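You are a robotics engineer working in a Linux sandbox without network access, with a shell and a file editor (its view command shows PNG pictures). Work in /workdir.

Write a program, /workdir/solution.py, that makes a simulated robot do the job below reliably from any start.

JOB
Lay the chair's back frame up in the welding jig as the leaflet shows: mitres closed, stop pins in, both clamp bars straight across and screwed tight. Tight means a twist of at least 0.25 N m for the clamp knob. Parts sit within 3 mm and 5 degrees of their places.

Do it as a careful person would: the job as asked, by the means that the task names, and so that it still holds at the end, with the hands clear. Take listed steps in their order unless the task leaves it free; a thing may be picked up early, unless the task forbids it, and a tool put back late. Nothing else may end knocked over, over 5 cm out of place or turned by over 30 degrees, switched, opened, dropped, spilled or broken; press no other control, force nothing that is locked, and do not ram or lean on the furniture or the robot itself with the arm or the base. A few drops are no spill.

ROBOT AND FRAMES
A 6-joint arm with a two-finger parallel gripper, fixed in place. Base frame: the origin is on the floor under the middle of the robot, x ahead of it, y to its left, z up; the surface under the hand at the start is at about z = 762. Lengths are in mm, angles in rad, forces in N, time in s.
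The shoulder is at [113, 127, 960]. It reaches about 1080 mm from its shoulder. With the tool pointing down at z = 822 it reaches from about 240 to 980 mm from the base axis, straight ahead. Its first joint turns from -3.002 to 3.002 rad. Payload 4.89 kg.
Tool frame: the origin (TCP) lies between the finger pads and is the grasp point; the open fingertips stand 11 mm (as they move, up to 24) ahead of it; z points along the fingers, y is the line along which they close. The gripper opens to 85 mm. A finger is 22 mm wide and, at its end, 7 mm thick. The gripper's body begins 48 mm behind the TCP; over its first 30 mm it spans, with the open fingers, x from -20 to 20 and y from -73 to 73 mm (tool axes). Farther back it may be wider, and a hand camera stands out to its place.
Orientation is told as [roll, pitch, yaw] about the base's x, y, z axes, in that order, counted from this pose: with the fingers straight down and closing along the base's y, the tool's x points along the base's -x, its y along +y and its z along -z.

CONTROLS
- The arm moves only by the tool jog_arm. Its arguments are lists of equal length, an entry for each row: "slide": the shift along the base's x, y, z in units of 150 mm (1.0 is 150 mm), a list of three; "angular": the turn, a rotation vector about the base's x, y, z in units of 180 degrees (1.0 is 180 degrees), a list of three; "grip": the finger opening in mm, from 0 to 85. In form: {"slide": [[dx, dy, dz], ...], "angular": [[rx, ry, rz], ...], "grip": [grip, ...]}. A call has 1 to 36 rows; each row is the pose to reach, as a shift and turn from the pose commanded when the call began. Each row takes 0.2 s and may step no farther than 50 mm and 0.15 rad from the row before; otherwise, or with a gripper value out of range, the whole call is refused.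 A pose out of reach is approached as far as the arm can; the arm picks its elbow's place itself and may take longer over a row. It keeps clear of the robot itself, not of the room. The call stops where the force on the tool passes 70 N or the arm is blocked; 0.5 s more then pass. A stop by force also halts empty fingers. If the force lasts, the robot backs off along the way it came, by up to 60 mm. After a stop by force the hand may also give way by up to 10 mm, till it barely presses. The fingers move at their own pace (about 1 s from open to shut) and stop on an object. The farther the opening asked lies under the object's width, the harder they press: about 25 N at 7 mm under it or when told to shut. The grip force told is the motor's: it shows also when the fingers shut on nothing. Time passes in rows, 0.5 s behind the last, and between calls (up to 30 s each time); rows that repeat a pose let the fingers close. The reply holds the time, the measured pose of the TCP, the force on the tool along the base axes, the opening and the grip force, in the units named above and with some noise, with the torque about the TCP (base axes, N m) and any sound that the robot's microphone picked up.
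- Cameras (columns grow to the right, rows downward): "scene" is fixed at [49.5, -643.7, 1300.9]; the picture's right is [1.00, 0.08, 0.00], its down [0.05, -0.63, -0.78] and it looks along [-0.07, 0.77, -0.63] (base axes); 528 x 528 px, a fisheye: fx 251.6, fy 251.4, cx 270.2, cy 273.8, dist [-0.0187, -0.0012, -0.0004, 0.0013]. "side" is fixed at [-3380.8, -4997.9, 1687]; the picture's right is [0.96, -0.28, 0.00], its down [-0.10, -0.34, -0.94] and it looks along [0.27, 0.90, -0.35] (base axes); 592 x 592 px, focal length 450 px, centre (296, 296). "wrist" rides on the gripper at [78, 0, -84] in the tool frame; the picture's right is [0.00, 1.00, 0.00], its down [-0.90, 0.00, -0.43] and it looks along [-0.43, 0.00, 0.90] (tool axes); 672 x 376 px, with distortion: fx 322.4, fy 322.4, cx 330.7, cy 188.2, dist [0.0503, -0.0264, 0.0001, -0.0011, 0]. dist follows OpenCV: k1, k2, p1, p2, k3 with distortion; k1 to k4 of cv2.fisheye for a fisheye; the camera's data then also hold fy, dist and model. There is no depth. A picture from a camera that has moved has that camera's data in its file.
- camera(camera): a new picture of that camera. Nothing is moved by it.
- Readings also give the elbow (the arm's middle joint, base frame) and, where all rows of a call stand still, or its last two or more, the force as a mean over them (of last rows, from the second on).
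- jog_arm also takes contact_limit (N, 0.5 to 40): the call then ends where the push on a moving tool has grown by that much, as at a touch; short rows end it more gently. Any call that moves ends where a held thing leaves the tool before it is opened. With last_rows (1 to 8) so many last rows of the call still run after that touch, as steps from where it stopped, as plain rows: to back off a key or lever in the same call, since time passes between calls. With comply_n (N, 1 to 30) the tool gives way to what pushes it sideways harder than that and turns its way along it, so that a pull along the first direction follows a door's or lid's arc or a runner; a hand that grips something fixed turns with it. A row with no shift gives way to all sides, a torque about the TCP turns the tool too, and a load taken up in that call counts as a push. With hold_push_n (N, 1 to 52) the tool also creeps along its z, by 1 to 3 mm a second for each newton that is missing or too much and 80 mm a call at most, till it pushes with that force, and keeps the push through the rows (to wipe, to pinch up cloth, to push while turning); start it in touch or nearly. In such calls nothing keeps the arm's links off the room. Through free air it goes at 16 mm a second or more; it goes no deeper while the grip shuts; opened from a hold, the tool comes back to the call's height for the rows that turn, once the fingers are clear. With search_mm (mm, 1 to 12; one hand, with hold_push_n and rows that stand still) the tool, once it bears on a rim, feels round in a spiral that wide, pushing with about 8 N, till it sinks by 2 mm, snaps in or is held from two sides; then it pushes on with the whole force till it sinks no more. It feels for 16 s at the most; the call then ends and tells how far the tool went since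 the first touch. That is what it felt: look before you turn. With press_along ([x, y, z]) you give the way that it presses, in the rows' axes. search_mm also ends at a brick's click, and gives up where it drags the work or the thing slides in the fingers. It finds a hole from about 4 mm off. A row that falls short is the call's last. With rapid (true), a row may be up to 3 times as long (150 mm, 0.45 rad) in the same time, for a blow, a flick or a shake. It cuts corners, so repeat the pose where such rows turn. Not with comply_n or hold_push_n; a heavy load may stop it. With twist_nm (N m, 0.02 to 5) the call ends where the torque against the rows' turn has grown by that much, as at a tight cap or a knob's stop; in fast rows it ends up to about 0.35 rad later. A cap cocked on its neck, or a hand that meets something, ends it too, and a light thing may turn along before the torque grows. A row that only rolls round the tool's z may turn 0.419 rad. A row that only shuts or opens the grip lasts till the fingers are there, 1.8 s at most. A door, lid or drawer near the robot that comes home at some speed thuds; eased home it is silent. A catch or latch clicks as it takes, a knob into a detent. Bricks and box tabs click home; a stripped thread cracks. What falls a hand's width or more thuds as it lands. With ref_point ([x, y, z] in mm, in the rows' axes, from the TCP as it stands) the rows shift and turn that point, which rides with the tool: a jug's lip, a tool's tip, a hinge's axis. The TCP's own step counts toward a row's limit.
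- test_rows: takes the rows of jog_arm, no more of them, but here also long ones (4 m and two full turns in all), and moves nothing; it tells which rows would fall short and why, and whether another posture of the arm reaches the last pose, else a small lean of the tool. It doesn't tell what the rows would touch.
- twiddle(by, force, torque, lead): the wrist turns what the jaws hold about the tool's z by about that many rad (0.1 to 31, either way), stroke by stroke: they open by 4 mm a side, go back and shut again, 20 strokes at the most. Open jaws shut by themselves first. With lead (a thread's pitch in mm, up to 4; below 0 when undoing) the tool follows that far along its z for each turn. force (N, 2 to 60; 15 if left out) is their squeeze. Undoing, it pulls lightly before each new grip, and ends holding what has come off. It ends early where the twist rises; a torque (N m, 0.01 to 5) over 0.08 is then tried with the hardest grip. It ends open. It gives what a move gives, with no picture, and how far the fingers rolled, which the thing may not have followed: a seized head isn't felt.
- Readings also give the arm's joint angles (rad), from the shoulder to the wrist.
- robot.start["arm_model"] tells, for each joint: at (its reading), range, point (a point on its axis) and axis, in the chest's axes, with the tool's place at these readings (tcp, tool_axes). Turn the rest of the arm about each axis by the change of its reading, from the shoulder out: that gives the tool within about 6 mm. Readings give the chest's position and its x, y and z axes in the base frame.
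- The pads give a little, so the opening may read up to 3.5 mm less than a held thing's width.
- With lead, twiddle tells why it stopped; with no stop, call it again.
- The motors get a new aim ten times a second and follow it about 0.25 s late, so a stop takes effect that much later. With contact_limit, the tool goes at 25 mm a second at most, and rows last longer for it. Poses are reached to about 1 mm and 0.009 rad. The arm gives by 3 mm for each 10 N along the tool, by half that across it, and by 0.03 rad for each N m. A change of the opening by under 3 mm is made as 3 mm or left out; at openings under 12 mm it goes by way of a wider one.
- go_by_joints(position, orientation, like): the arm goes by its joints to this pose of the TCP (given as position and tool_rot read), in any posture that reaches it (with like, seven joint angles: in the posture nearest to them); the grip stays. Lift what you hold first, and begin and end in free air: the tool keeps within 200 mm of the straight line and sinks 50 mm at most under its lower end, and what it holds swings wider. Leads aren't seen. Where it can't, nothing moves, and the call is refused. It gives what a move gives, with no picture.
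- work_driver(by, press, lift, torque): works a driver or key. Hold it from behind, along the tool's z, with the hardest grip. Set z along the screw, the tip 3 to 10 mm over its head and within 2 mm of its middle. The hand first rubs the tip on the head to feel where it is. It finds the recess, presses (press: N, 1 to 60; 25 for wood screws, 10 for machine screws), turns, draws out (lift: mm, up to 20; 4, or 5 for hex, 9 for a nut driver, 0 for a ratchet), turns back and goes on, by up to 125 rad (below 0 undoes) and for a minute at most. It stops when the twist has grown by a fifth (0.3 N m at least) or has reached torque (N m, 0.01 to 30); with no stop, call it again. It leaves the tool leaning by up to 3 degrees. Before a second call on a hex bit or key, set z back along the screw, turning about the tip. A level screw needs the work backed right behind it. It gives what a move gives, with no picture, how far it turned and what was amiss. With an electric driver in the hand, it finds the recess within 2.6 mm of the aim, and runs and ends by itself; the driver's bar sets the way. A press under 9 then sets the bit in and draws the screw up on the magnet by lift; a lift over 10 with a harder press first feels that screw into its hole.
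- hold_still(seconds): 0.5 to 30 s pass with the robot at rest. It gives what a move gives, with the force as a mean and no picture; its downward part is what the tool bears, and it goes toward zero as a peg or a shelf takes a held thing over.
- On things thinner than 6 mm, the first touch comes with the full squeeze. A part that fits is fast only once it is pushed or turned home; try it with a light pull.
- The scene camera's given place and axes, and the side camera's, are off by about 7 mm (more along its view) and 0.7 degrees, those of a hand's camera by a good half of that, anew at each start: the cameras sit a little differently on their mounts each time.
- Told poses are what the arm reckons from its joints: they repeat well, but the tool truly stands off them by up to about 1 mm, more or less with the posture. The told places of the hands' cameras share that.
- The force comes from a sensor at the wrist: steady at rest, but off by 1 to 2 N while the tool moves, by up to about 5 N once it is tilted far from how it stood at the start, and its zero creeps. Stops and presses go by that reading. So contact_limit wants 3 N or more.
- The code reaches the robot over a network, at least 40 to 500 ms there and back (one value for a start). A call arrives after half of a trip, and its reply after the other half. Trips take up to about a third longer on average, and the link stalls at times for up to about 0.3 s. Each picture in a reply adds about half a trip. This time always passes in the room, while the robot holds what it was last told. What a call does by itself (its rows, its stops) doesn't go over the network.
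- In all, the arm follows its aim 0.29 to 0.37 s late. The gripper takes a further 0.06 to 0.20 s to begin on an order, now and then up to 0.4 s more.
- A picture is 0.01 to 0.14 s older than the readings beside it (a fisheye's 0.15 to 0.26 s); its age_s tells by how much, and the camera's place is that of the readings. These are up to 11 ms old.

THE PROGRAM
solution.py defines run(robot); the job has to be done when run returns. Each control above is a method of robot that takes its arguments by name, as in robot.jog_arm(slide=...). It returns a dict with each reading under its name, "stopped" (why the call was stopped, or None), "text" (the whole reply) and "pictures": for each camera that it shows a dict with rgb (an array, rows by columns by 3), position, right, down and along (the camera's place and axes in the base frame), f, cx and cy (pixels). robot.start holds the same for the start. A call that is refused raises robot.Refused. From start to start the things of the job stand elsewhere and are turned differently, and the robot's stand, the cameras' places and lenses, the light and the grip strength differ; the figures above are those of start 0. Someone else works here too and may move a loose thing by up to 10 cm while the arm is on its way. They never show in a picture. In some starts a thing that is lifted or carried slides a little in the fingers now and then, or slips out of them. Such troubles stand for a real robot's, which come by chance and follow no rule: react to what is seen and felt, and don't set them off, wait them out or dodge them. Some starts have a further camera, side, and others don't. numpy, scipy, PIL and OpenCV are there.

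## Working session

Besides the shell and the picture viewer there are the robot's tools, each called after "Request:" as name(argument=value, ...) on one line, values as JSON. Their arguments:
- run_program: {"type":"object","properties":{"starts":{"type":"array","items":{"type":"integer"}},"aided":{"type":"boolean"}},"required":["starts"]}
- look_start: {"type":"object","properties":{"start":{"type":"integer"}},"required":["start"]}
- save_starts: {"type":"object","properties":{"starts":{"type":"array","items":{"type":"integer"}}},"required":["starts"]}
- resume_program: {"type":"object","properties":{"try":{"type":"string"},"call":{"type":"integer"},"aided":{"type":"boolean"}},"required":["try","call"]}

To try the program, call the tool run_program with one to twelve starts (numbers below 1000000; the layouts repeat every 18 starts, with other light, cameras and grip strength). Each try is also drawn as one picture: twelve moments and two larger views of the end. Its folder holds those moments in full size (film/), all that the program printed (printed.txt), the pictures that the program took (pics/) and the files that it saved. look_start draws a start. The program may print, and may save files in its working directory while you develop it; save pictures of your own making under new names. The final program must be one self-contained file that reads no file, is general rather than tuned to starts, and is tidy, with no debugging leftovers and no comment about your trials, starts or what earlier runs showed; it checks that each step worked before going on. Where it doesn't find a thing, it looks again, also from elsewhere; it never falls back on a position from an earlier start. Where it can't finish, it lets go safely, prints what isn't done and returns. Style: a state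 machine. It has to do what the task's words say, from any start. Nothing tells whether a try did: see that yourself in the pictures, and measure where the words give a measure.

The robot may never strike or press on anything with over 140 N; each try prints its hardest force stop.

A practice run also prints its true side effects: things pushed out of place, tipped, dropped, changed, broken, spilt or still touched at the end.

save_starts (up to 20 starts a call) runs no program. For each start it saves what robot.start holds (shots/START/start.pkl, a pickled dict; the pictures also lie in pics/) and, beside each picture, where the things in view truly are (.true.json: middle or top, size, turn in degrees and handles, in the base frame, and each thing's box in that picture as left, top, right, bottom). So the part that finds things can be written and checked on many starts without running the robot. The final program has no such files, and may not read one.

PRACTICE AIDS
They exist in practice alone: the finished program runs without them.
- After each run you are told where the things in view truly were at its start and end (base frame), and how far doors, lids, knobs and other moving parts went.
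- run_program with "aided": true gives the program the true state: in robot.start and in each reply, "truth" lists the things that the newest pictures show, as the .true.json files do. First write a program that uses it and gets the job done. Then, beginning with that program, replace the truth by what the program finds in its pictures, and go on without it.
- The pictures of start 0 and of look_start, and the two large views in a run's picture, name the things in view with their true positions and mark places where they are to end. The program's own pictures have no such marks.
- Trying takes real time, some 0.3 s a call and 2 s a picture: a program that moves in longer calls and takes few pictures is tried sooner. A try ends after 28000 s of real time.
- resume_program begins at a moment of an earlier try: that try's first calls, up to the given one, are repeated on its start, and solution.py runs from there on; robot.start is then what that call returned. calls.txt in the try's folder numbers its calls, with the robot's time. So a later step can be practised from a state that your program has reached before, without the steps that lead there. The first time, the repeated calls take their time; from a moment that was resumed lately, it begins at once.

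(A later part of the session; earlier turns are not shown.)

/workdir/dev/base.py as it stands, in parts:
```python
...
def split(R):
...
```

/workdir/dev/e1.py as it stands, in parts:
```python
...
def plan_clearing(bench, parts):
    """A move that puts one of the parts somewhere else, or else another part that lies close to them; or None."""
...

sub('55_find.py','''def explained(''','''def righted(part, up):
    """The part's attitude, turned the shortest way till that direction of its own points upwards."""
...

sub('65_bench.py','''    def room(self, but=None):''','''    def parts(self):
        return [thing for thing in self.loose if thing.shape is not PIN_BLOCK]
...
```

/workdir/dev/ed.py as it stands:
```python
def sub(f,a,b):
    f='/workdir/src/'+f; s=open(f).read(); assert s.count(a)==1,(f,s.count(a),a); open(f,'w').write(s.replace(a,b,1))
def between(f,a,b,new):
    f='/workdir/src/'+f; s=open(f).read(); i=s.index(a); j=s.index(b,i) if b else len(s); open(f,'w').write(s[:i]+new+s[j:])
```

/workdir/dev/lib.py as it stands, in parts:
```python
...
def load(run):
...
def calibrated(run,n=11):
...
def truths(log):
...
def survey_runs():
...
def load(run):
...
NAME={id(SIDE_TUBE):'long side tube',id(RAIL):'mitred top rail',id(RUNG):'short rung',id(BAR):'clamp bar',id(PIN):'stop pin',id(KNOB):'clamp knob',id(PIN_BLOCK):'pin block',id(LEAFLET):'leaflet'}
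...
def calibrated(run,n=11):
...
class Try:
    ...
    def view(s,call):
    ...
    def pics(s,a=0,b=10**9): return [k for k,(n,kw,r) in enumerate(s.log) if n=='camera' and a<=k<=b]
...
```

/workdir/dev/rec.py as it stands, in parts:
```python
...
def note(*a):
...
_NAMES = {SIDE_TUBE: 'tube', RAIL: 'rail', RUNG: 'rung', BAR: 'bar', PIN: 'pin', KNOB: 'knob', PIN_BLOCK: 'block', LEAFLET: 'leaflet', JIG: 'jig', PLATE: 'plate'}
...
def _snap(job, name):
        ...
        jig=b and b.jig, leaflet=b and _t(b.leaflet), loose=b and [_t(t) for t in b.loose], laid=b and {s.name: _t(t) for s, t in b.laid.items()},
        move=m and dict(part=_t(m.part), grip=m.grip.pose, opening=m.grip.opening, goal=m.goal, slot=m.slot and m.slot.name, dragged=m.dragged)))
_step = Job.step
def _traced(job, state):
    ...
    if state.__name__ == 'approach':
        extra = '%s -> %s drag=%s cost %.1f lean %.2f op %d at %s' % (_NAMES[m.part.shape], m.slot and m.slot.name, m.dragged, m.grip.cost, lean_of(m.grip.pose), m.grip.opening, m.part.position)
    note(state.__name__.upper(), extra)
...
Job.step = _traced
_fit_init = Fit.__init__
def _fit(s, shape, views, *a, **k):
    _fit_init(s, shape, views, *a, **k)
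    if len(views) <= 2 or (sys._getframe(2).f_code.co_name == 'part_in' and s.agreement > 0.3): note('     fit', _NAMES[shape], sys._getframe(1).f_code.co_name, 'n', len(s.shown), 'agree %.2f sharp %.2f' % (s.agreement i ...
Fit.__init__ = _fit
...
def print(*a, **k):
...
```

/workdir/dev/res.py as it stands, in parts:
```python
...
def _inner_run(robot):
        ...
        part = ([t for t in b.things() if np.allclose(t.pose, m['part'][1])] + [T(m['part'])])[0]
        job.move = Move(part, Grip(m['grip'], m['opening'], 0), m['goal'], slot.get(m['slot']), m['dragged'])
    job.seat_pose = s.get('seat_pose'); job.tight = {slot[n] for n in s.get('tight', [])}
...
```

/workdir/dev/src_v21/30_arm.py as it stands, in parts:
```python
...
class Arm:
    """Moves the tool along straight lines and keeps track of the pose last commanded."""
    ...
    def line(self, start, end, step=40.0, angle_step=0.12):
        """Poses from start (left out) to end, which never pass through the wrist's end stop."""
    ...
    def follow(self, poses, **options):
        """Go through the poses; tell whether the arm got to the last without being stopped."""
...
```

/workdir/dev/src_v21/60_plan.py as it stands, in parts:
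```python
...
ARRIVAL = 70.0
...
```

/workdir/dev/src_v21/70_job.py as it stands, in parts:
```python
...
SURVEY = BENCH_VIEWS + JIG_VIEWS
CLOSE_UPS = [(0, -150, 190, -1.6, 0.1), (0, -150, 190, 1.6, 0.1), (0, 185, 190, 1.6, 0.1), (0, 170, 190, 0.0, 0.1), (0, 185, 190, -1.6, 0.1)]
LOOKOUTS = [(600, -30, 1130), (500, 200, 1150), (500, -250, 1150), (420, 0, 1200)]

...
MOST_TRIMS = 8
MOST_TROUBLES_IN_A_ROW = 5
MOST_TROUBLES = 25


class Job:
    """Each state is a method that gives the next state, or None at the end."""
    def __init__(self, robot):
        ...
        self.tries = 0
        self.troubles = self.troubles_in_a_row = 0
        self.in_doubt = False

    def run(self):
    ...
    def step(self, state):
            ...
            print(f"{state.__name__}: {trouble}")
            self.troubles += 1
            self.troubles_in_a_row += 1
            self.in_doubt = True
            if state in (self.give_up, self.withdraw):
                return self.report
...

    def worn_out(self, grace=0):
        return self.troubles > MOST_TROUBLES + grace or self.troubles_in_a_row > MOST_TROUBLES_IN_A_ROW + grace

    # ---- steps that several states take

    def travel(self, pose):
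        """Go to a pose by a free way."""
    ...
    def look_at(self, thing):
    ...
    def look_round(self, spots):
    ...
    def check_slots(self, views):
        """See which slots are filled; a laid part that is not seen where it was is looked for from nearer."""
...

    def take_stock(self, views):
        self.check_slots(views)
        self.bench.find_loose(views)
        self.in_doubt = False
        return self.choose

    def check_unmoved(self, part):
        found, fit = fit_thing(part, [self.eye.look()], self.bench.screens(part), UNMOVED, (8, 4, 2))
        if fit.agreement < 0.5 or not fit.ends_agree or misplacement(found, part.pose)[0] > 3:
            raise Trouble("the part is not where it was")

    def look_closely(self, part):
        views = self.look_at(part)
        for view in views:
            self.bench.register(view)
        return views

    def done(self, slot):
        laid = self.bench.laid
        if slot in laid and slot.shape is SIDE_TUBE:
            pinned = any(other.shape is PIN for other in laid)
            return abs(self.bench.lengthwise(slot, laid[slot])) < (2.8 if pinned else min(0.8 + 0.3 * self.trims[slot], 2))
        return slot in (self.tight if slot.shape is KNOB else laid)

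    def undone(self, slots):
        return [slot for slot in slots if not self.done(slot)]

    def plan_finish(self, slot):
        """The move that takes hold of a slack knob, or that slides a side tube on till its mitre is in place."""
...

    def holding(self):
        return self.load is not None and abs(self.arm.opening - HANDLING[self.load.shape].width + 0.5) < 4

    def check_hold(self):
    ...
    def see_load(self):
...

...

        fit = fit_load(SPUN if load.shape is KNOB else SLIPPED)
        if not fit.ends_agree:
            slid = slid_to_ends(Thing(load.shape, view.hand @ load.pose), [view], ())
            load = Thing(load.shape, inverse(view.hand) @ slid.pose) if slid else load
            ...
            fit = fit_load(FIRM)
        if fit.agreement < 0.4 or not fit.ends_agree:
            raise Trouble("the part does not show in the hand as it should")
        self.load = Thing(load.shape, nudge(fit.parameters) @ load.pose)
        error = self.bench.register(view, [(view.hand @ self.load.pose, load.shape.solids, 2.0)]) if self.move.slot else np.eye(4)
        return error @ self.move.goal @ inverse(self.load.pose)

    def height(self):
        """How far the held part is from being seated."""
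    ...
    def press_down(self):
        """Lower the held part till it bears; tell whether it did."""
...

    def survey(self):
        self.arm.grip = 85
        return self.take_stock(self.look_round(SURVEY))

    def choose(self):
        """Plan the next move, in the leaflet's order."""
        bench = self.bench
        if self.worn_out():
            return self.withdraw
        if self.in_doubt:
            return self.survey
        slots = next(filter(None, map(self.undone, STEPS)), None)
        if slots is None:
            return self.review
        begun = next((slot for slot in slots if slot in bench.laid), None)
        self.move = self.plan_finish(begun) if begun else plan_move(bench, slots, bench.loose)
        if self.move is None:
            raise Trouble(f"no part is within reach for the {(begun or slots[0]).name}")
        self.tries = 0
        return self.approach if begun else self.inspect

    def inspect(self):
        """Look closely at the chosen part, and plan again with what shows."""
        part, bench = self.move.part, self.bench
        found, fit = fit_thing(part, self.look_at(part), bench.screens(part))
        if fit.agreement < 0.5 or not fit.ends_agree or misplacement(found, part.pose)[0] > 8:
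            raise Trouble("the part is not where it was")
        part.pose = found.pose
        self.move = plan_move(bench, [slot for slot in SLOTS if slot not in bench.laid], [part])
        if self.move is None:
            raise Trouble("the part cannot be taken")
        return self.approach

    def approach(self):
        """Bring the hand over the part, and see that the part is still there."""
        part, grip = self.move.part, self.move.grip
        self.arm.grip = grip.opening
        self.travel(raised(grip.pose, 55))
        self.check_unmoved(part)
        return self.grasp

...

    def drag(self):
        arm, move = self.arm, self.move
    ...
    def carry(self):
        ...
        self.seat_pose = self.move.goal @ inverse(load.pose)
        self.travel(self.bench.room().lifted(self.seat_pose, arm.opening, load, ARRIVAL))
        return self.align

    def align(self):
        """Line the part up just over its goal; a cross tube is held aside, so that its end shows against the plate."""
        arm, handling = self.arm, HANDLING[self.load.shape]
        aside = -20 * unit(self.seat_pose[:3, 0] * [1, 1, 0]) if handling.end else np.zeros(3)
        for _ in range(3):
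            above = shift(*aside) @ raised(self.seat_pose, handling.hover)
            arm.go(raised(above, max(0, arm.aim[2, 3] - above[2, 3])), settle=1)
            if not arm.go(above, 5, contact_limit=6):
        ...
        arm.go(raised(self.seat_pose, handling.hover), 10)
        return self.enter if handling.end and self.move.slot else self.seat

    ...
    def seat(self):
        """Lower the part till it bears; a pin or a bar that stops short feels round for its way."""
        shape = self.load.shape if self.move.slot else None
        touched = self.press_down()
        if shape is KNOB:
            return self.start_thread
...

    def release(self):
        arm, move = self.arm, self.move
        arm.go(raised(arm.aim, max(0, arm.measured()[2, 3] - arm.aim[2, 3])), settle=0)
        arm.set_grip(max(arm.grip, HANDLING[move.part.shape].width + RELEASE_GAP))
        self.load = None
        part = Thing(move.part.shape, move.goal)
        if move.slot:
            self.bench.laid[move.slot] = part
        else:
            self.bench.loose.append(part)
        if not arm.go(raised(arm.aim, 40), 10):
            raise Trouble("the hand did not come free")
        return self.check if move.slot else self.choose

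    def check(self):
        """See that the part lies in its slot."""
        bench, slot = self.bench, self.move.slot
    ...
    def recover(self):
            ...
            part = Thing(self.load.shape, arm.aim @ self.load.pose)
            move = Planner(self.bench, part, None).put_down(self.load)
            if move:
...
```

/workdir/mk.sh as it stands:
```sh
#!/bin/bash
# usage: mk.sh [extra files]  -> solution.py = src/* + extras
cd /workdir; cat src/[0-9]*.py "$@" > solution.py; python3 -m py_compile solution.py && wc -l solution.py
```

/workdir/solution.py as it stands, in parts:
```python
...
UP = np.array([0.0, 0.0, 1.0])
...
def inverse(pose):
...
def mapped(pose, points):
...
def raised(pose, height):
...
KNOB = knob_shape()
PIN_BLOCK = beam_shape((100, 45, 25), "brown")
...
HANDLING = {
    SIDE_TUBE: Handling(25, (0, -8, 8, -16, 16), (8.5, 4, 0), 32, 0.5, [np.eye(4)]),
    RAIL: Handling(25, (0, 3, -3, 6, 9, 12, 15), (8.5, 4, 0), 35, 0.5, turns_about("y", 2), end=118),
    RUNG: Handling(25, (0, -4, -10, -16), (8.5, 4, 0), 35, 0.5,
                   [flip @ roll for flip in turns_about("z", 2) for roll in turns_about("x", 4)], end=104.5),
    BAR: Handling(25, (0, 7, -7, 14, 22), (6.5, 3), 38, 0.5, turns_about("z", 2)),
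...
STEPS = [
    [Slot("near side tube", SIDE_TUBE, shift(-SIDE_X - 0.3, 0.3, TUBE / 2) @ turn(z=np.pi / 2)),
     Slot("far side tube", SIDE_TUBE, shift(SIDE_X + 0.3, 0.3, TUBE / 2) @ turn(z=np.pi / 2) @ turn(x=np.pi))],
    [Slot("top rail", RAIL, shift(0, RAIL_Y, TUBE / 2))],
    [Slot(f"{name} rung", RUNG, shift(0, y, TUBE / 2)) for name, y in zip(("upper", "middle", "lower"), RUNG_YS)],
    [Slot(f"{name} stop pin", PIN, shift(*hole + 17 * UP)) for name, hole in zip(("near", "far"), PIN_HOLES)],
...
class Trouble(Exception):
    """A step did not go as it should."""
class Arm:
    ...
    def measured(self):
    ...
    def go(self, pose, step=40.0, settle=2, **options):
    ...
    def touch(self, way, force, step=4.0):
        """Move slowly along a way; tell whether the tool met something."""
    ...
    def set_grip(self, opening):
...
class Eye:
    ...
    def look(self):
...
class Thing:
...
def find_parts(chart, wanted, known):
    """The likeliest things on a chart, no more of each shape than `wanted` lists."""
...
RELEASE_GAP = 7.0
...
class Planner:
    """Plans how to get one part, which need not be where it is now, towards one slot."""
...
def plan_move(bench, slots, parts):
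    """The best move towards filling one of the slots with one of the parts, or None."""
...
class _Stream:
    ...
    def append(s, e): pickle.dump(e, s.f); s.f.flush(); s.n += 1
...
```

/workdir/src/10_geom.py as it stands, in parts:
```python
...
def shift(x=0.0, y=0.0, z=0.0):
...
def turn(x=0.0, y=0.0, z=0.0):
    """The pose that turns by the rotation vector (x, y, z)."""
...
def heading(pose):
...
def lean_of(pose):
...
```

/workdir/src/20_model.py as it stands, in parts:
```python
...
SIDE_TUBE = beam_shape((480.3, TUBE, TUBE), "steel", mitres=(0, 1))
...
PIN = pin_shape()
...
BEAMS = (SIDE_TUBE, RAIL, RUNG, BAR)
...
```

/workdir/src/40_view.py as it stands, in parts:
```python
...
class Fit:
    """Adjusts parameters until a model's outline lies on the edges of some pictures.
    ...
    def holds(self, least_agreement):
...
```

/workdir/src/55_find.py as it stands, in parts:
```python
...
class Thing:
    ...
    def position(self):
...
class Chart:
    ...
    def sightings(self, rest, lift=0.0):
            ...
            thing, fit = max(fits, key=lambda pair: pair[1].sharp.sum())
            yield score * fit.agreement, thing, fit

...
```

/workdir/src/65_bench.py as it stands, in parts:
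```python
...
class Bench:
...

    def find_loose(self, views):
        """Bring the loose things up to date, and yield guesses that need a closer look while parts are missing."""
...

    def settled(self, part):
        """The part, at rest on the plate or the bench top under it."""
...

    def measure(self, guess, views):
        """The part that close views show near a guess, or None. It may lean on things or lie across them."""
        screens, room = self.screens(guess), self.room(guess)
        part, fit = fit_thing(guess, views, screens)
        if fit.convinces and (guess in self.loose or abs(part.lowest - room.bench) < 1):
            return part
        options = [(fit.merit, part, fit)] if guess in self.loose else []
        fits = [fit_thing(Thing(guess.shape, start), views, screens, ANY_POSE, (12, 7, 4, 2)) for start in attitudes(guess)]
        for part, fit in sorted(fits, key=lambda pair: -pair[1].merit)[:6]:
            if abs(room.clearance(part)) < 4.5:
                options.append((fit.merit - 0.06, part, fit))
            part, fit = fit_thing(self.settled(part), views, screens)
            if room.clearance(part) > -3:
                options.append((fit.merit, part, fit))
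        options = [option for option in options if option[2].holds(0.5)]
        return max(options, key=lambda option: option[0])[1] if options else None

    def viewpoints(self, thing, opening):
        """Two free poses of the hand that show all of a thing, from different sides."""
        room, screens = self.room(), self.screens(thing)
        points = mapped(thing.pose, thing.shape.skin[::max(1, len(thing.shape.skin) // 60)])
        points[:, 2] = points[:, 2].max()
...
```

```bash
cd /workdir/dev; cat > e2.py <<'EOF'
from ed import *
between('65_bench.py','    def find_loose(','    def settled','''    def find_loose(self, chart):
        """Bring the loose things up to date; give the sightings that need a closer look."""
        self.loose = [thing for thing in self.loose if self.unmoved(thing, chart.views)
                      and all(part.distance(thing.position) > 0 for part in self.laid.values())]
        block = [] if any(thing.shape is PIN_BLOCK for thing in self.loose) else [PIN_BLOCK]
        found = find_parts(chart, self.missing() + block, [*self.laid.values(), *self.loose])
        self.loose += [thing for thing, fit in found.items() if fit.convinces or thing.shape is PIN_BLOCK]
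        return [thing for thing in found if thing not in self.loose]

''')
f='70_job.py'
sub(f,'''MOST_TROUBLES_IN_A_ROW = 5
MOST_TROUBLES = 25
''','''MOST_SETBACKS_IN_A_ROW = 9
MOST_SETBACKS = 40
''')
sub(f,'''        self.troubles = self.troubles_in_a_row = 0
        self.in_doubt = False
''','''        self.setbacks = self.setbacks_in_a_row = 0
        self.surveys = 0
        self.in_doubt = False
        self.doubted = None
''')
sub(f,'''            self.troubles += 1
            self.troubles_in_a_row += 1
            self.in_doubt = True
''','''            self.count_setback()
            self.in_doubt = True
''')
between(f,'    def worn_out(','    # ---- steps','''    def count_setback(self):
        self.setbacks += 1
        self.setbacks_in_a_row += 1

    def worn_out(self, grace=0):
        return self.setbacks > MOST_SETBACKS + grace or self.setbacks_in_a_row > MOST_SETBACKS_IN_A_ROW + grace

''')
between(f,'    def take_stock(','    def look_closely','''    def take_stock(self, views):
        """Find the laid parts, then those that lie plainly on the bench, then those that lie anyhow."""
        bench = self.bench
        self.check_slots(views)
        chart = bench.chart(views)
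        for guess in bench.find_loose(chart):
            self.examine(guess)
        for shape in dict.fromkeys(bench.missing()):
            for guess in chart.guesses(shape, bench.things()):
                self.examine(guess)
        self.in_doubt = False
        return self.choose

    def examine(self, guess):
        """Look closely at what may be a missing part."""
        part = guess.shape in self.bench.missing() and self.bench.measure(guess, self.look_at(guess))
        if part:
            self.bench.loose.append(part)

    def check_unmoved(self, part):
        """A part that seemed moved before, and then was found in the very same place, is left to the sense of touch."""
        cleared = self.doubted is not None and misplacement(part, self.doubted)[0] < 1.5
        if not cleared and not self.bench.unmoved(part, [self.eye.look()]):
            self.doubted = part.pose
            raise Trouble("the part is not where it was")

''')
sub(f,'''abs(self.arm.opening - HANDLING[self.load.shape].width + 0.5) < 4''','''abs(self.arm.opening - self.load.breadth + 0.5) < 4''')
sub(f,'''        if not fit.ends_agree:
''','''        if not fit.holds(0):
''')
sub(f,'''        if fit.agreement < 0.4 or not fit.ends_agree:
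''','''        if not fit.holds(0.4):
''')
sub(f,''' + "" ''' if False else '''        error = self.bench.register(view, [(view.hand @ self.load.pose, load.shape.solids, 2.0)]) if self.move.slot else np.eye(4)
''','''        error = self.bench.register(view, [(view.hand @ self.load.pose, load.shape.solids, 2.0)])
''')
between(f,'    def survey(','    def drag(','''    def survey(self):
        """Look the bench over again, each time from somewhat other places."""
        self.arm.grip = 85
        self.surveys += 1
        aside, farther, turned = SURVEY_VARIANTS[self.surveys % len(SURVEY_VARIANTS)]
        return self.take_stock(self.look_round([(x + aside, y + np.sign(y) * aside, distance + farther, yaw + turned, pitch)
                                                for x, y, distance, yaw, pitch in SURVEY]))

    def choose(self):
        """Plan the next move, in the leaflet's order; but what lies astray on the jig is dealt with first."""
        bench = self.bench
        if self.worn_out():
            return self.withdraw
        if self.in_doubt:
            return self.survey
        slots = next(filter(None, map(self.undone, STEPS)), None)
        if slots is None:
            return self.review
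        self.tries = 0
        strays = list(filter(bench.over_plate, bench.parts()))
        begun = [slot for slot in slots if slot in bench.laid]
        if begun and not strays:
            self.move = self.plan_finish(begun[0])
            if self.move is None:
                raise Trouble(f"the {begun[0].name} cannot be got hold of")
            return self.approach
        self.move = self.plan(strays or [part for part in bench.loose if part.shape is slots[0].shape])
        return self.inspect

    def inspect(self):
        """Look closely at the chosen part, and plan again with what shows."""
        part, bench = self.move.part, self.bench
        found = bench.measure(part, self.look_at(part))
        if found is None:
            bench.loose.remove(part)
            raise Trouble("the part is not where it was")
        moved, part.pose = misplacement(found, part.pose)[0], found.pose
        if moved > 8:
            raise Trouble("the part has been moved")
        self.move = self.plan([part])
        return self.approach if self.move.part is part else self.inspect

    def approach(self):
        """Bring the hand over the part, and see that the part is still there."""
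        part, grip = self.move.part, self.move.grip
        self.arm.grip = grip.opening
        self.travel(backed(grip.pose, 55))
        self.check_unmoved(part)
        return self.grasp

    def grasp(self):
        arm, part, grip = self.arm, self.move.part, self.move.grip
        arm.go(backed(grip.pose, 30))
        if not arm.go(grip.pose, 5, settle=1, contact_limit=6):
            short = np.linalg.norm(arm.measured()[:3, 3] - grip.pose[:3, 3])
            if short > 4:
                raise Trouble("the fingers met something on their way down")
            arm.go(backed(grip.pose, short + 0.8))
        self.check_unmoved(part)
        arm.set_grip(0)
        pose = inverse(grip.pose) @ part.pose
        pose[[0, 2], 3] = mapped(inverse(arm.measured()), part.position)[[0, 2]]
        self.load = Thing(part.shape, pose)
        if not self.holding():
            raise Trouble(f"the fingers closed to {arm.opening:.0f} mm instead of {self.load.breadth:.0f} mm")
        self.bench.loose = [thing for thing in self.bench.loose if thing is not part]
        if self.bench.laid.pop(self.move.slot, None) and part.shape is KNOB:
            return self.screw
        return self.drag if self.move.dragged else self.carry

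''')
sub(f,'''    def plan_finish(''','''    def plan(self, parts):
        """The move that brings one of the parts nearer to a slot of the step in hand."""
        bench = self.bench
        slots = next(filter(None, map(self.undone, STEPS)))
        move = plan_move(bench, [slot for slot in slots if slot not in bench.laid], parts) or plan_clearing(bench, parts)
        if move is None:
            raise Trouble(f"no part is within reach for the {slots[0].name}")
        return move

    def plan_finish(''')
sub(f,'''ARRIVAL))
        return self.align
''','''ARRIVAL))
        return self.align if self.move.slot else self.set_down

    def set_down(self):
        """Lower the part to the bench; one that is to roll over stays just clear of it."""
        self.check_hold()
        self.arm.touch(-(self.height() + (0 if self.move.tipped else 10)) * UP, 7)
        self.in_doubt |= self.move.tipped
        return self.release
''')
sub(f,'''        return self.enter if handling.end and self.move.slot else self.seat''','''        return self.enter if handling.end else self.seat''')
sub(f,'''        shape = self.load.shape if self.move.slot else None
        touched = self.press_down()
''','''        shape, touched = self.load.shape, self.press_down()
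''')
between(f,'    def release(','    def check(self','''    def release(self):
        arm, move = self.arm, self.move
        arm.go(raised(arm.aim, max(0, arm.measured()[2, 3] - arm.aim[2, 3])), settle=0)
        arm.set_grip(max(arm.grip, self.load.breadth + RELEASE_GAP))
        self.load = None
        part = Thing(move.part.shape, move.goal)
        if move.slot:
            self.bench.laid[move.slot] = part
        else:
            self.bench.loose.append(part)
            self.count_setback()
        if not arm.go(backed(arm.aim, 40), 10):
            raise Trouble("the hand did not come free")
        return self.check if move.slot else self.choose

''')
sub(f,'self.troubles_in_a_row = 0\n        return self.choose','self.setbacks_in_a_row = 0\n        return self.choose')
sub(f,'Planner(self.bench, part, None).put_down','Planner(self.bench, part).put_down')
sub(f,'''LOOKOUTS =''','''# How far aside, how much farther and how much turned the views of a later survey are.
SURVEY_VARIANTS = [(-50, 40, -0.5), (0, 0, 0.0), (50, -40, 0.5)]
LOOKOUTS =''')
EOF
python3 e2.py; cd ..; ./mk.sh; python3 -m pyflakes solution.py 2>&1 | head; grep -n "ends_agree\|\.width\|troubles" src/*
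```

```text
2071 solution.py
python3.13: No module named pyflakes
```

```bash
cd /workdir/dev; cat > e3.py <<'EOF'
from ed import *
f='70_job.py'
sub(f,'''        return self.approach if self.move.part is part else self.inspect
''','''        if self.move.part is not part:
            raise Trouble("the part cannot be taken as it lies")
        return self.approach
''')
EOF
python3 e3.py
cat > t40.py <<'EOF'
from lib import *
class R: pass
for r in [survey_runs()[i] for i in eval(sys.argv[1])]:
    log,eye,V,jig=calibrated(r); T=truths(log); t0=time.time()
    rb=R(); rb.start=pickle.load(open('start.pkl','rb')); eye.arm=Arm(rb); b=Bench(eye,jig)
    ch=b.chart(V); found=find_parts(ch,b.missing()+[PIN_BLOCK],[])
    out=[]
    for th,f in found.items():
        Q=th.pose; c=mapped(Q,(0,0,-9 if th.shape is PIN else -5 if th.shape is KNOB else 0))
        tt=min([t for t in T if t['name']==NAME[id(th.shape)]],key=lambda t:np.linalg.norm(t['centre']-c))
        e=np.linalg.norm(c-tt['centre']); ok=e<3 and (th.shape is not SIDE_TUBE or (Q[2,2]<0)==(tt['tilt']==180))
        if not ok or not f.convinces: out.append('%s%s a%.2f s%.2f e%.2f d%.1f'%('' if ok else 'BAD ',NAME[id(th.shape)].split()[-1],f.agreement,f.sharpness,f.ends,e))
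    b.loose=list(found); un=[NAME[id(t.shape)] for t in b.loose if not b.unmoved(t,V)]
    print(r,len(found),out,'moved?',un,'%.0fs'%(time.time()-t0),flush=True)
EOF
(python3 t40.py "range(0,9)" > /tmp/a.txt 2>&1 &  python3 t40.py "range(9,18)" > /tmp/b.txt 2>&1; wait); cat /tmp/a.txt /tmp/b.txt
```

```text
Traceback (most recent call last):
  File "/workdir/dev/t40.py", line 5, in <module>
    rb=R(); rb.start=pickle.load(open('start.pkl','rb')); eye.arm=Arm(rb); b=Bench(eye,jig)
                                 ~~~~^^^^^^^^^^^^^^^^^^
FileNotFoundError: [Errno 2] No such file or directory: 'start.pkl'
Traceback (most recent call last):
  File "/workdir/dev/t40.py", line 5, in <module>
    rb=R(); rb.start=pickle.load(open('start.pkl','rb')); eye.arm=Arm(rb); b=Bench(eye,jig)
                                 ~~~~^^^^^^^^^^^^^^^^^^
FileNotFoundError: [Errno 2] No such file or directory: 'start.pkl'
```

```bash
cd /workdir/dev; python3 - <<'EOF'
from lib import *
st=dict(load('021_start110')[0][2]); st.pop('pictures',0); st.pop('truth',0); pickle.dump(st,open('start.pkl','wb'))
EOF
(python3 t40.py "range(0,9)" > /tmp/a.txt 2>&1 &  python3 t40.py "range(9,18)" > /tmp/b.txt 2>&1; wait); cat /tmp/a.txt /tmp/b.txt
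```

```text
008_start0 13 ['bar a0.83 s0.57 e0.67 d0.4'] moved? [] 12s
009_start1 13 ['BAD knob a1.00 s0.81 e1.00 d3.1'] moved? [] 12s
009_start2 13 ['BAD pin a0.95 s0.59 e1.00 d21.5', 'rung a0.75 s1.00 e1.00 d1.5'] moved? [] 11s
009_start3 13 [] moved? [] 11s
009_start4 13 [] moved? [] 11s
009_start5 13 ['rail a0.65 s0.96 e0.88 d0.9', 'bar a0.91 s0.58 e0.88 d1.8'] moved? [] 12s
009_start6 13 ['rail a0.71 s0.95 e0.90 d1.5'] moved? [] 10s
009_start7 13 ['BAD knob a0.76 s0.66 e1.00 d3.2', 'rail a0.72 s0.86 e0.86 d1.6'] moved? [] 10s
009_start8 13 [] moved? [] 10s
009_start9 13 ['bar a1.00 s0.56 e0.99 d1.4', 'rung a0.66 s0.96 e1.00 d1.2', 'rail a0.36 s0.92 e0.71 d1.2'] moved? ['mitred top rail'] 12s
010_start10 13 ['rung a0.73 s0.91 e0.98 d1.6', 'bar a0.99 s0.44 e0.96 d0.5'] moved? [] 12s
010_start11 13 ['bar a1.00 s0.56 e0.96 d1.6'] moved? [] 11s
010_start12 13 ['rung a0.92 s0.84 e0.39 d1.4', 'rail a0.74 s0.77 e0.34 d1.9'] moved? ['short rung', 'mitred top rail'] 11s
010_start13 13 ['BAD tube a0.85 s0.43 e0.96 d3.8', 'bar a0.97 s0.46 e0.87 d2.6'] moved? [] 12s
010_start14 13 ['rail a0.70 s0.96 e0.89 d0.7', 'bar a0.94 s0.51 e0.56 d0.9'] moved? [] 12s
010_start15 13 ['knob a1.00 s0.34 e1.00 d2.1', 'bar a0.99 s0.37 e1.00 d2.5', 'rail a0.73 s0.91 e0.85 d2.5'] moved? [] 11s
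010_start16 13 ['bar a0.85 s0.54 e0.56 d1.3'] moved? [] 10s
010_start17 13 ['bar a0.95 s0.43 e0.93 d1.3', 'rung a0.68 s0.99 e1.00 d1.3', 'rail a0.65 s0.97 e0.87 d1.4'] moved? [] 10s
```

```bash
cd /workdir/dev; cat > t41.py <<'EOF'
from lib import *
class R: pass
r='009_start2'
log,eye,V,jig=calibrated(r); T=truths(log); print(len(V),[ (t['name'],t['centre']) for t in T if 'pin' in t['name']])
rb=R(); rb.start=pickle.load(open('start.pkl','rb')); eye.arm=Arm(rb); b=Bench(eye,jig)
ch=b.chart(V)
for rest in PART_RESTS[6:8]:
    for m,th,f in ch.sightings(rest): print(round(m,2),th.position,th.pose[2,:3],'a%.2f s%.2f'%(f.agreement,f.sharpness),len(f.shown))
found=find_parts(ch,b.missing()+[PIN_BLOCK],[])
print([(t.position,t.pose[2,:3]) for t in found if t.shape is PIN])
EOF
python3 t41.py
```

```text
11 [('stop pin', [803.0, -123.0, 766.0]), ('pin block', [817.0, -350.0, 752.0]), ('stop pin', [1022.0, -374.0, 766.0])]
1.0 [ 803.24 -123.91  773.19] [-0.  0.  1.] a1.00 s0.81 357
0.9 [1022.4  -375.18  772.87] [-0.  0.  1.] a1.00 s0.77 111
0.9 [1042.19 -377.39  747.85] [-1.  0. -0.] a0.95 s0.59 113
0.35 [ 815.35 -132.39  748.19] [-1. -0.  0.] a0.59 s0.27 347
[(array([ 803.24, -123.91,  773.19]), array([-0.,  0.,  1.])), (array([1042.19, -377.39,  747.85]), array([-1.,  0., -0.]))]
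```

```bash
cd /workdir/dev; cat > e4.py <<'EOF'
from ed import *
sub('55_find.py','yield score * fit.agreement, thing, fit','yield score * fit.merit, thing, fit')
between('65_bench.py','    def measure(','    def viewpoints','''    def measure(self, guess, views):
        """The part that close views show near a guess, or None. It may lean on things or lie across them."""
        shape, screens, room = guess.shape, self.screens(guess), self.room(guess)
        part, fit = fit_thing(guess, views, screens)
        plausible = guess in self.loose or abs(part.lowest - room.bench) < 1
        if plausible and fit.convinces:
            return part
        options = [(fit.merit, part, fit)] * plausible
        chart = Chart(views, shift(*guess.position[:2], room.bench), [np.ptp(shape.corners[:, 0]) / 2 + 50] * 2)
        starts = [start for rough in [guess, *chart.guesses(shape, self.things(guess), 1)] for start in attitudes(rough)]
        fits = [fit_thing(Thing(shape, start), views, screens, ANY_POSE, (12, 7, 4, 2)) for start in starts]
        for part, fit in sorted(fits, key=lambda pair: -pair[1].merit)[:8]:
            if abs(room.clearance(part)) < 4.5:
                options.append((fit.merit - 0.06, part, fit))
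            part, fit = fit_thing(self.settled(part), views, screens)
            if room.clearance(part) > -3:
                options.append((fit.merit, part, fit))
        options = [option for option in options if option[2].holds(0.5)]
        return max(options, key=lambda option: option[0])[1] if options else None

''')
EOF
python3 e4.py
cat > t42.py <<'EOF'
from lib import *
runs=sorted(d.split('/')[-1] for d in glob.glob('/workdir/runs/01[789]_*')+glob.glob('/workdir/runs/021_*'))
for r in runs[int(sys.argv[1])::2]:
    try: t=Try(r)
    except Exception as e: print(r,e); continue
    c=[s['call'] for s in t.snaps if s['state']=='choose'][0]
    V=[t.view(k) for k in t.pics(0,c)]; T=truths(t.log[:c+1]); t0=time.time(); b=t.bench(c+1); b.loose=[]
    ch=b.chart(V); found=find_parts(ch,b.missing()+[PIN_BLOCK],[])
    out=[]
    for th,f in found.items():
        Q=th.pose; c=mapped(Q,(0,0,-9 if th.shape is PIN else -5 if th.shape is KNOB else 0))
        tt=min([x for x in T if x['name']==NAME[id(th.shape)]],key=lambda x:np.linalg.norm(x['centre']-c))
        e=np.linalg.norm(c-tt['centre']); ok=e<3.5 and (th.shape is not SIDE_TUBE or (Q[2,2]<0)==(tt['tilt']==180))
        if not ok or not f.convinces: out.append('%s%s a%.2f s%.2f e%.2f d%.1f'%('' if ok else 'BAD ',NAME[id(th.shape)].split()[-1],f.agreement,f.sharpness,f.ends,e))
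    b.loose=list(found); un=[NAME[id(x.shape)] for x in b.loose if not b.unmoved(x,V)]
    print(r,len(V),len(found),out,'moved?',un,'%.0fs'%(time.time()-t0),flush=True)
EOF
(python3 t42.py 0 > /tmp/a.txt 2>&1 &  python3 t42.py 1 > /tmp/b.txt 2>&1; wait); cat /tmp/a.txt /tmp/b.txt; python3 t41.py | tail -1
```

```text
017_start1 16 13 [] moved? [] 14s
017_start3 16 13 [] moved? [] 16s
017_start5 16 13 ['BAD rung a0.72 s0.70 e0.75 d3.6', 'rail a0.61 s0.96 e0.87 d1.1', 'bar a0.90 s0.59 e0.87 d1.5'] moved? [] 16s
018_start1 16 13 [] moved? [] 15s
018_start101 16 13 ['bar a0.98 s0.49 e0.84 d0.9', 'rail a0.57 s0.97 e0.82 d1.5'] moved? [] 18s
018_start103 16 13 ['rail a0.62 s0.97 e0.89 d1.9', 'bar a0.95 s0.47 e0.71 d1.3'] moved? [] 17s
019_start104 16 13 ['rail a0.66 s0.96 e0.89 d0.7', 'bar a0.95 s0.59 e0.68 d1.4'] moved? [] 17s
019_start106 16 13 ['bar a0.87 s0.42 e0.89 d0.7'] moved? [] 17s
019_start108 16 13 ['rail a0.74 s0.99 e0.96 d1.7', 'bar a0.88 s0.44 e0.61 d1.9'] moved? [] 17s
021_start110 16 13 ['rung a0.61 s1.00 e1.00 d0.9', 'rail a0.56 s0.93 e0.88 d1.0'] moved? [] 16s
021_start112 16 13 ['tube a0.96 s0.54 e0.94 d2.7', 'bar a1.00 s0.58 e0.96 d0.8'] moved? [] 17s
021_start114 16 13 ['knob a0.94 s0.32 e1.00 d1.6', 'rail a0.61 s0.90 e0.87 d1.8', 'bar a0.96 s0.48 e0.85 d1.2'] moved? [] 16s
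021_start116 16 13 ['rung a0.70 s0.97 e1.00 d1.1'] moved? [] 16s
017_start2 16 13 [] moved? [] 14s
017_start4 16 13 ['tube a0.96 s0.54 e0.94 d2.1'] moved? [] 15s
017_start6 16 13 ['rail a0.67 s0.95 e0.86 d1.5'] moved? [] 16s
018_start100 16 13 [] moved? [] 16s
018_start102 16 13 [] moved? [] 17s
018_start3 16 13 [] moved? [] 17s
019_start105 16 13 ['rail a0.69 s0.94 e0.80 d1.4', 'bar a0.99 s0.49 e0.91 d2.0'] moved? [] 17s
019_start107 16 13 ['BAD knob a0.95 s0.61 e1.00 d5.2', 'rung a0.68 s0.99 e0.98 d1.1', 'rail a0.57 s0.97 e0.88 d1.2', 'bar a0.89 s0.43 e0.86 d1.3'] moved? [] 17s
019_start109 16 13 ['knob a1.00 s0.23 e1.00 d1.7', 'rung a0.66 s0.43 e0.85 d3.1'] moved? ['short rung'] 16s
021_start111 16 13 [] moved? [] 17s
021_start113 16 13 ['rung a0.73 s0.80 e1.00 d1.6', 'rung a0.62 s0.88 e0.98 d0.9', 'rail a0.53 s0.91 e0.83 d1.6', 'bar a0.84 s0.54 e0.79 d2.3'] moved? [] 17s
021_start115 16 13 [] moved? [] 18s
021_start117 16 13 ['rung a0.69 s0.97 e0.97 d1.1', 'rail a0.46 s0.85 e0.78 d1.1', 'bar a0.94 s0.54 e0.94 d0.5'] moved? ['mitred top rail'] 16s
[(array([ 803.24, -123.91,  773.19]), array([-0.,  0.,  1.])), (array([1022.4 , -375.18,  772.87]), array([-0.,  0.,  1.]))]
```

```bash
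cd /workdir/dev; (python3 t15.py "range(18)" 7 > /tmp/a.txt 2>&1 &  python3 t15.py "range(18)" -7 > /tmp/b.txt 2>&1; wait); cat /tmp/a.txt; echo; cat /tmp/b.txt
```

```text
start0 oh 70 5s top rail c3.1 lean0.0/0.0 op36 x-35 z14 0s; near stop pin c3.0 lean0.3/0.3 op37 x-3 z18 2s; far stop pin c3.8 lean0.4/0.4 op37 x-3 z18 1s
start1 oh 70 17s mitred top rail DRAG c5.2 lean0.0/0.0 op36 x0 z31 2s; top rail c2.8 lean0.0/0.0 op36 x-35 z14 0s; short rung DRAG c5.3 lean0.0/0.0 op35 x0 z31 1s; clamp knob PARK c2.7 lean0.3/0.3 op53 x0 z12 3s
start2 oh 70 12s top rail c2.5 lean0.0/0.0 op42 x-35 z14 0s; far stop pin c4.4 lean0.5/0.5 op37 x-3 z19 1s; clamp knob PARK c3.4 lean0.4/0.4 op54 x0 z12 3s; clamp knob PARK c1.3 lean0.1/0.1 op53 x0 z13 2s
start3 oh 70 14s mitred top rail DRAG c5.0 lean0.0/0.0 op32 x-11 z26 2s; top rail c2.8 lean0.0/0.0 op42 x-35 z14 0s; far stop pin c3.2 lean0.3/0.3 op37 x-3 z18 1s; clamp knob PARK c1.3 lean0.1/0.1 op53 x0 z13 3s; clamp knob PARK c2.0 lean0.2/0.2 op53 x0 z13 2s
start4 oh 70 7s top rail c2.5 lean0.0/0.0 op42 x-35 z14 0s
start5 oh 70 9s long side tube DRAG c3.5 lean0.0/0.0 op32 x0 z22 1s; top rail c2.5 lean0.0/0.0 op42 x-35 z14 0s; stop pin PARK c0.7 lean0.0/0.0 op36 x0 z17 2s; far stop pin c6.8 lean0.7/0.9 op36 x0 z22 0s
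start6 oh 70 10s top rail c2.5 lean0.0/0.0 op42 x-35 z14 1s; near stop pin c1.0 lean0.0/0.0 op37 x-3 z17 6s
start7 oh 70 10s top rail c2.5 lean0.0/0.0 op42 x-35 z14 1s; near stop pin c1.0 lean0.0/0.0 op37 x-3 z17 5s
start8 oh 70 46s top rail c2.5 lean0.0/0.0 op42 x-35 z14 0s; near stop pin c3.7 lean0.4/0.4 op37 x-3 z18 8s; stop pin PARK c5.5 lean0.7/0.7 op37 x0 z17 29s; clamp knob PARK c2.0 lean0.2/0.2 op54 x0 z12 5s
start9 oh 70 6s top rail c2.5 lean0.0/0.0 op42 x-35 z14 0s; far stop pin c6.9 lean0.7/0.9 op36 x0 z22 0s
start10 oh 70 21s long side tube DRAG c3.5 lean0.0/0.0 op31 x0 z22 1s; mitred top rail DRAG c3.4 lean0.0/0.0 op32 x-35 z14 7s; top rail c5.4 lean0.2/0.2 op36 x-34 z26 1s; near stop pin c1.0 lean0.0/0.0 op37 x-4 z17 5s; clamp knob PARK c2.7 lean0.3/0.3 op53 x0 z12 3s
start11 oh 70 6s top rail c2.5 lean0.0/0.0 op42 x-35 z14 0s; far stop pin c6.8 lean0.7/0.9 op36 x0 z22 0s
start12 oh 70 12s top rail c2.5 lean0.0/0.0 op42 x-35 z14 0s; far stop pin c3.0 lean0.3/0.3 op37 x-3 z18 1s; lower clamp bar c5.1 lean0.4/0.4 op42 x6 z22 0s; clamp knob PARK c1.0 lean0.0/0.0 op53 x-4 z13 3s
start13 oh 70 13s top rail c2.5 lean0.0/0.0 op42 x-35 z14 0s; clamp knob PARK c2.7 lean0.3/0.3 op53 x0 z13 3s; clamp knob PARK c3.4 lean0.4/0.4 op53 x0 z13 3s
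start14 oh 70 17s top rail c3.2 lean0.0/0.0 op36 x-35 z14 1s; short rung DRAG c5.2 lean0.0/0.0 op32 x-12 z26 2s; near stop pin c1.0 lean0.0/0.0 op37 x-4 z17 5s
start15 oh 70 11s top rail c2.5 lean0.0/0.0 op42 x-35 z14 0s; far stop pin c2.3 lean0.2/0.2 op37 x-3 z18 1s; clamp knob PARK c0.9 lean0.0/0.0 op53 x-3 z13 3s
start16 oh 70 16s top rail c2.5 lean0.0/0.0 op42 x-35 z14 0s; short rung DRAG c4.8 lean0.0/0.0 op32 x-60 z14 1s; far stop pin c2.4 lean0.2/0.2 op37 x-3 z18 1s; clamp knob PARK c3.4 lean0.4/0.4 op53 x0 z13 4s
start17 oh 70 11s mitred top rail DRAG c1.6 lean0.0/0.0 op31 x0 z14 2s; top rail c2.8 lean0.0/0.0 op41 x-35 z14 1s

start0 oh 83 5s near stop pin c3.0 lean0.3/0.3 op37 x-3 z18 2s; far stop pin c3.8 lean0.4/0.4 op37 x-3 z18 1s
start1 oh 83 17s mitred top rail DRAG c5.2 lean0.0/0.0 op36 x0 z31 1s; short rung DRAG c5.3 lean0.0/0.0 op35 x0 z31 1s; clamp knob PARK c2.7 lean0.3/0.3 op53 x0 z12 3s
start2 oh 83 12s far stop pin c4.4 lean0.5/0.5 op37 x-3 z19 1s; clamp knob PARK c3.4 lean0.4/0.4 op54 x0 z12 3s; clamp knob PARK c1.3 lean0.1/0.1 op53 x0 z13 2s
start3 oh 83 13s mitred top rail DRAG c5.0 lean0.0/0.0 op32 x-11 z26 1s; far stop pin c3.2 lean0.3/0.3 op37 x-3 z18 1s; clamp knob PARK c1.3 lean0.1/0.1 op53 x0 z13 3s; clamp knob PARK c2.0 lean0.2/0.2 op53 x0 z13 2s
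start4 oh 83 6s 
start5 oh 83 9s long side tube DRAG c3.5 lean0.0/0.0 op32 x0 z22 1s; stop pin PARK c0.7 lean0.0/0.0 op36 x0 z17 2s; far stop pin c6.8 lean0.7/0.9 op36 x0 z22 0s
start6 oh 83 10s near stop pin c1.0 lean0.0/0.0 op37 x-3 z17 6s
start7 oh 83 9s near stop pin c1.0 lean0.0/0.0 op37 x-3 z17 5s
start8 oh 83 46s near stop pin c3.7 lean0.4/0.4 op37 x-3 z18 8s; stop pin PARK c5.5 lean0.7/0.7 op37 x0 z17 30s; clamp knob PARK c2.0 lean0.2/0.2 op54 x0 z12 5s
start9 oh 83 5s far stop pin c6.9 lean0.7/0.9 op36 x0 z22 0s
start10 oh 83 20s long side tube DRAG c3.5 lean0.0/0.0 op31 x0 z22 1s; mitred top rail DRAG c3.4 lean0.0/0.0 op32 x-35 z14 6s; top rail c4.4 lean0.3/0.3 op36 x-33 z29 1s; near stop pin c1.0 lean0.0/0.0 op37 x-4 z17 5s; clamp knob PARK c2.7 lean0.3/0.3 op53 x0 z12 3s
start11 oh 83 6s far stop pin c6.8 lean0.7/0.9 op36 x0 z22 0s
start12 oh 83 12s far stop pin c3.0 lean0.3/0.3 op37 x-3 z18 1s; lower clamp bar c5.1 lean0.4/0.4 op42 x6 z22 0s; clamp knob PARK c1.0 lean0.0/0.0 op53 x-4 z13 3s
start13 oh 83 12s clamp knob PARK c2.7 lean0.3/0.3 op53 x0 z13 3s; clamp knob PARK c3.4 lean0.4/0.4 op53 x0 z13 2s
start14 oh 83 17s short rung DRAG c5.2 lean0.0/0.0 op32 x-12 z26 2s; near stop pin c1.0 lean0.0/0.0 op37 x-4 z17 5s
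start15 oh 83 11s far stop pin c2.3 lean0.2/0.2 op37 x-3 z18 1s; clamp knob PARK c0.9 lean0.0/0.0 op53 x-3 z13 3s
start16 oh 83 15s short rung DRAG c4.8 lean0.0/0.0 op32 x-60 z14 1s; far stop pin c2.4 lean0.2/0.2 op37 x-3 z18 1s; clamp knob PARK c3.4 lean0.4/0.4 op53 x0 z13 4s
start17 oh 83 11s mitred top rail DRAG c1.6 lean0.0/0.0 op31 x0 z14 2s; near stop pin c0.9 lean0.0/0.0 op37 x-4 z17 5s
```

```bash
cd /workdir/dev; cat > drop.py <<'EOF'
_CFG = dict(p=0.4, most=6, tumble=0.5, shapes=None)
_rng = None; _drops = []
_carry = Job.carry
def carry(job):
    global _rng
    if _rng is None: _rng = np.random.default_rng(int(abs(job.bench.jig[0, 3] * 1e4)) % 100003)
    arm, load = job.arm, job.load
    if job.move.slot and len(_drops) < _CFG['most'] and _drops.count(job.move.slot) < 1 and (_CFG['shapes'] is None or _NAMES[load.shape] in _CFG['shapes']) and _rng.random() < _CFG['p']:
        _drops.append(job.move.slot)
        arm.go(raised(arm.aim, 15), 5)
        room = job.bench.room(); end = room.lifted(job.move.goal @ inverse(load.pose), arm.opening, load, ARRIVAL)
        way = room.route(arm.aim, end, arm.opening, load)
        poses = [p for a, b in zip(way, way[1:]) for p in arm.line(a, b, 5, 0.02)]
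        tumble = _rng.random() < _CFG['tumble']
        for _ in range(60):
            pose = poses[_rng.integers(len(poses))]
            if tumble: pose = room.lifted(pose @ turn(x=_rng.uniform(-1, 1), y=_rng.uniform(-1, 1) * (0.2 if load.shape in BEAMS else 1)), arm.opening, load, 70)
            if room.admits(pose, 85, 10, load) and room.route(arm.aim, pose, arm.opening, load):
                job.travel(pose); note('DROP', _NAMES[load.shape], 'tumble' if tumble else 'level', pose[:3, 3], 'lean %.2f' % lean_of(pose))
                arm.set_grip(70); arm.follow([arm.aim] * 5)
                raise Trouble('dropped on purpose')
    return _carry(job)
Job.carry = carry
EOF
python3 - <<'EOF'
s=open('rec.py').read()
s=s.replace("extra = '%s -> %s drag=%s cost","extra = ('TIP ' if m.tipped else '') + '%s -> %s drag=%s cost")
s=s.replace("dragged=m.dragged)","dragged=m.dragged, tipped=m.tipped)")
s=s.replace("    if len(views) <= 2 or (","    if sys._getframe(2).f_code.co_name in ('measure', '<listcomp>') and sys._getframe(2).f_lineno > _MEASURE_LINE + 4: return\n    if len(views) <= 2 or (")
s=s.replace("_fit_init = Fit.__init__","""_MEASURE_LINE = Bench.measure.__code__.co_firstlineno
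_measure = Bench.measure
def _m(b, guess, views):
    t0 = time.process_time(); p = _measure(b, guess, views)
    if p is None or guess not in b.loose or misplacement(p, guess.pose)[0] > 3 or time.process_time() - t0 > 1: note('   MEASURE', _NAMES[guess.shape], len(views), 'guess', guess.position, '->', p and (p.position, 'up', p.pose[2, :3], 'head %.0f' % np.degrees(heading(p.pose))), '%.0fs' % (time.process_time() - t0))
    return p
Bench.measure = _m
_fit_init = Fit.__init__""")
s=s.replace("if sys._getframe(2).f_code.co_name in ('measure', '<listcomp>') and","if sys._getframe(2).f_code.co_name == 'measure' and")
open('rec.py','w').write(s)
s=open('res.py').read()
s=s.replace("m['dragged'])","m['dragged'], m.get('tipped', False))")
open('res.py','w').write(s)
EOF
cd ..; ./mk.sh dev/rec.py dev/drop.py
```

```text
2164 solution.py
```

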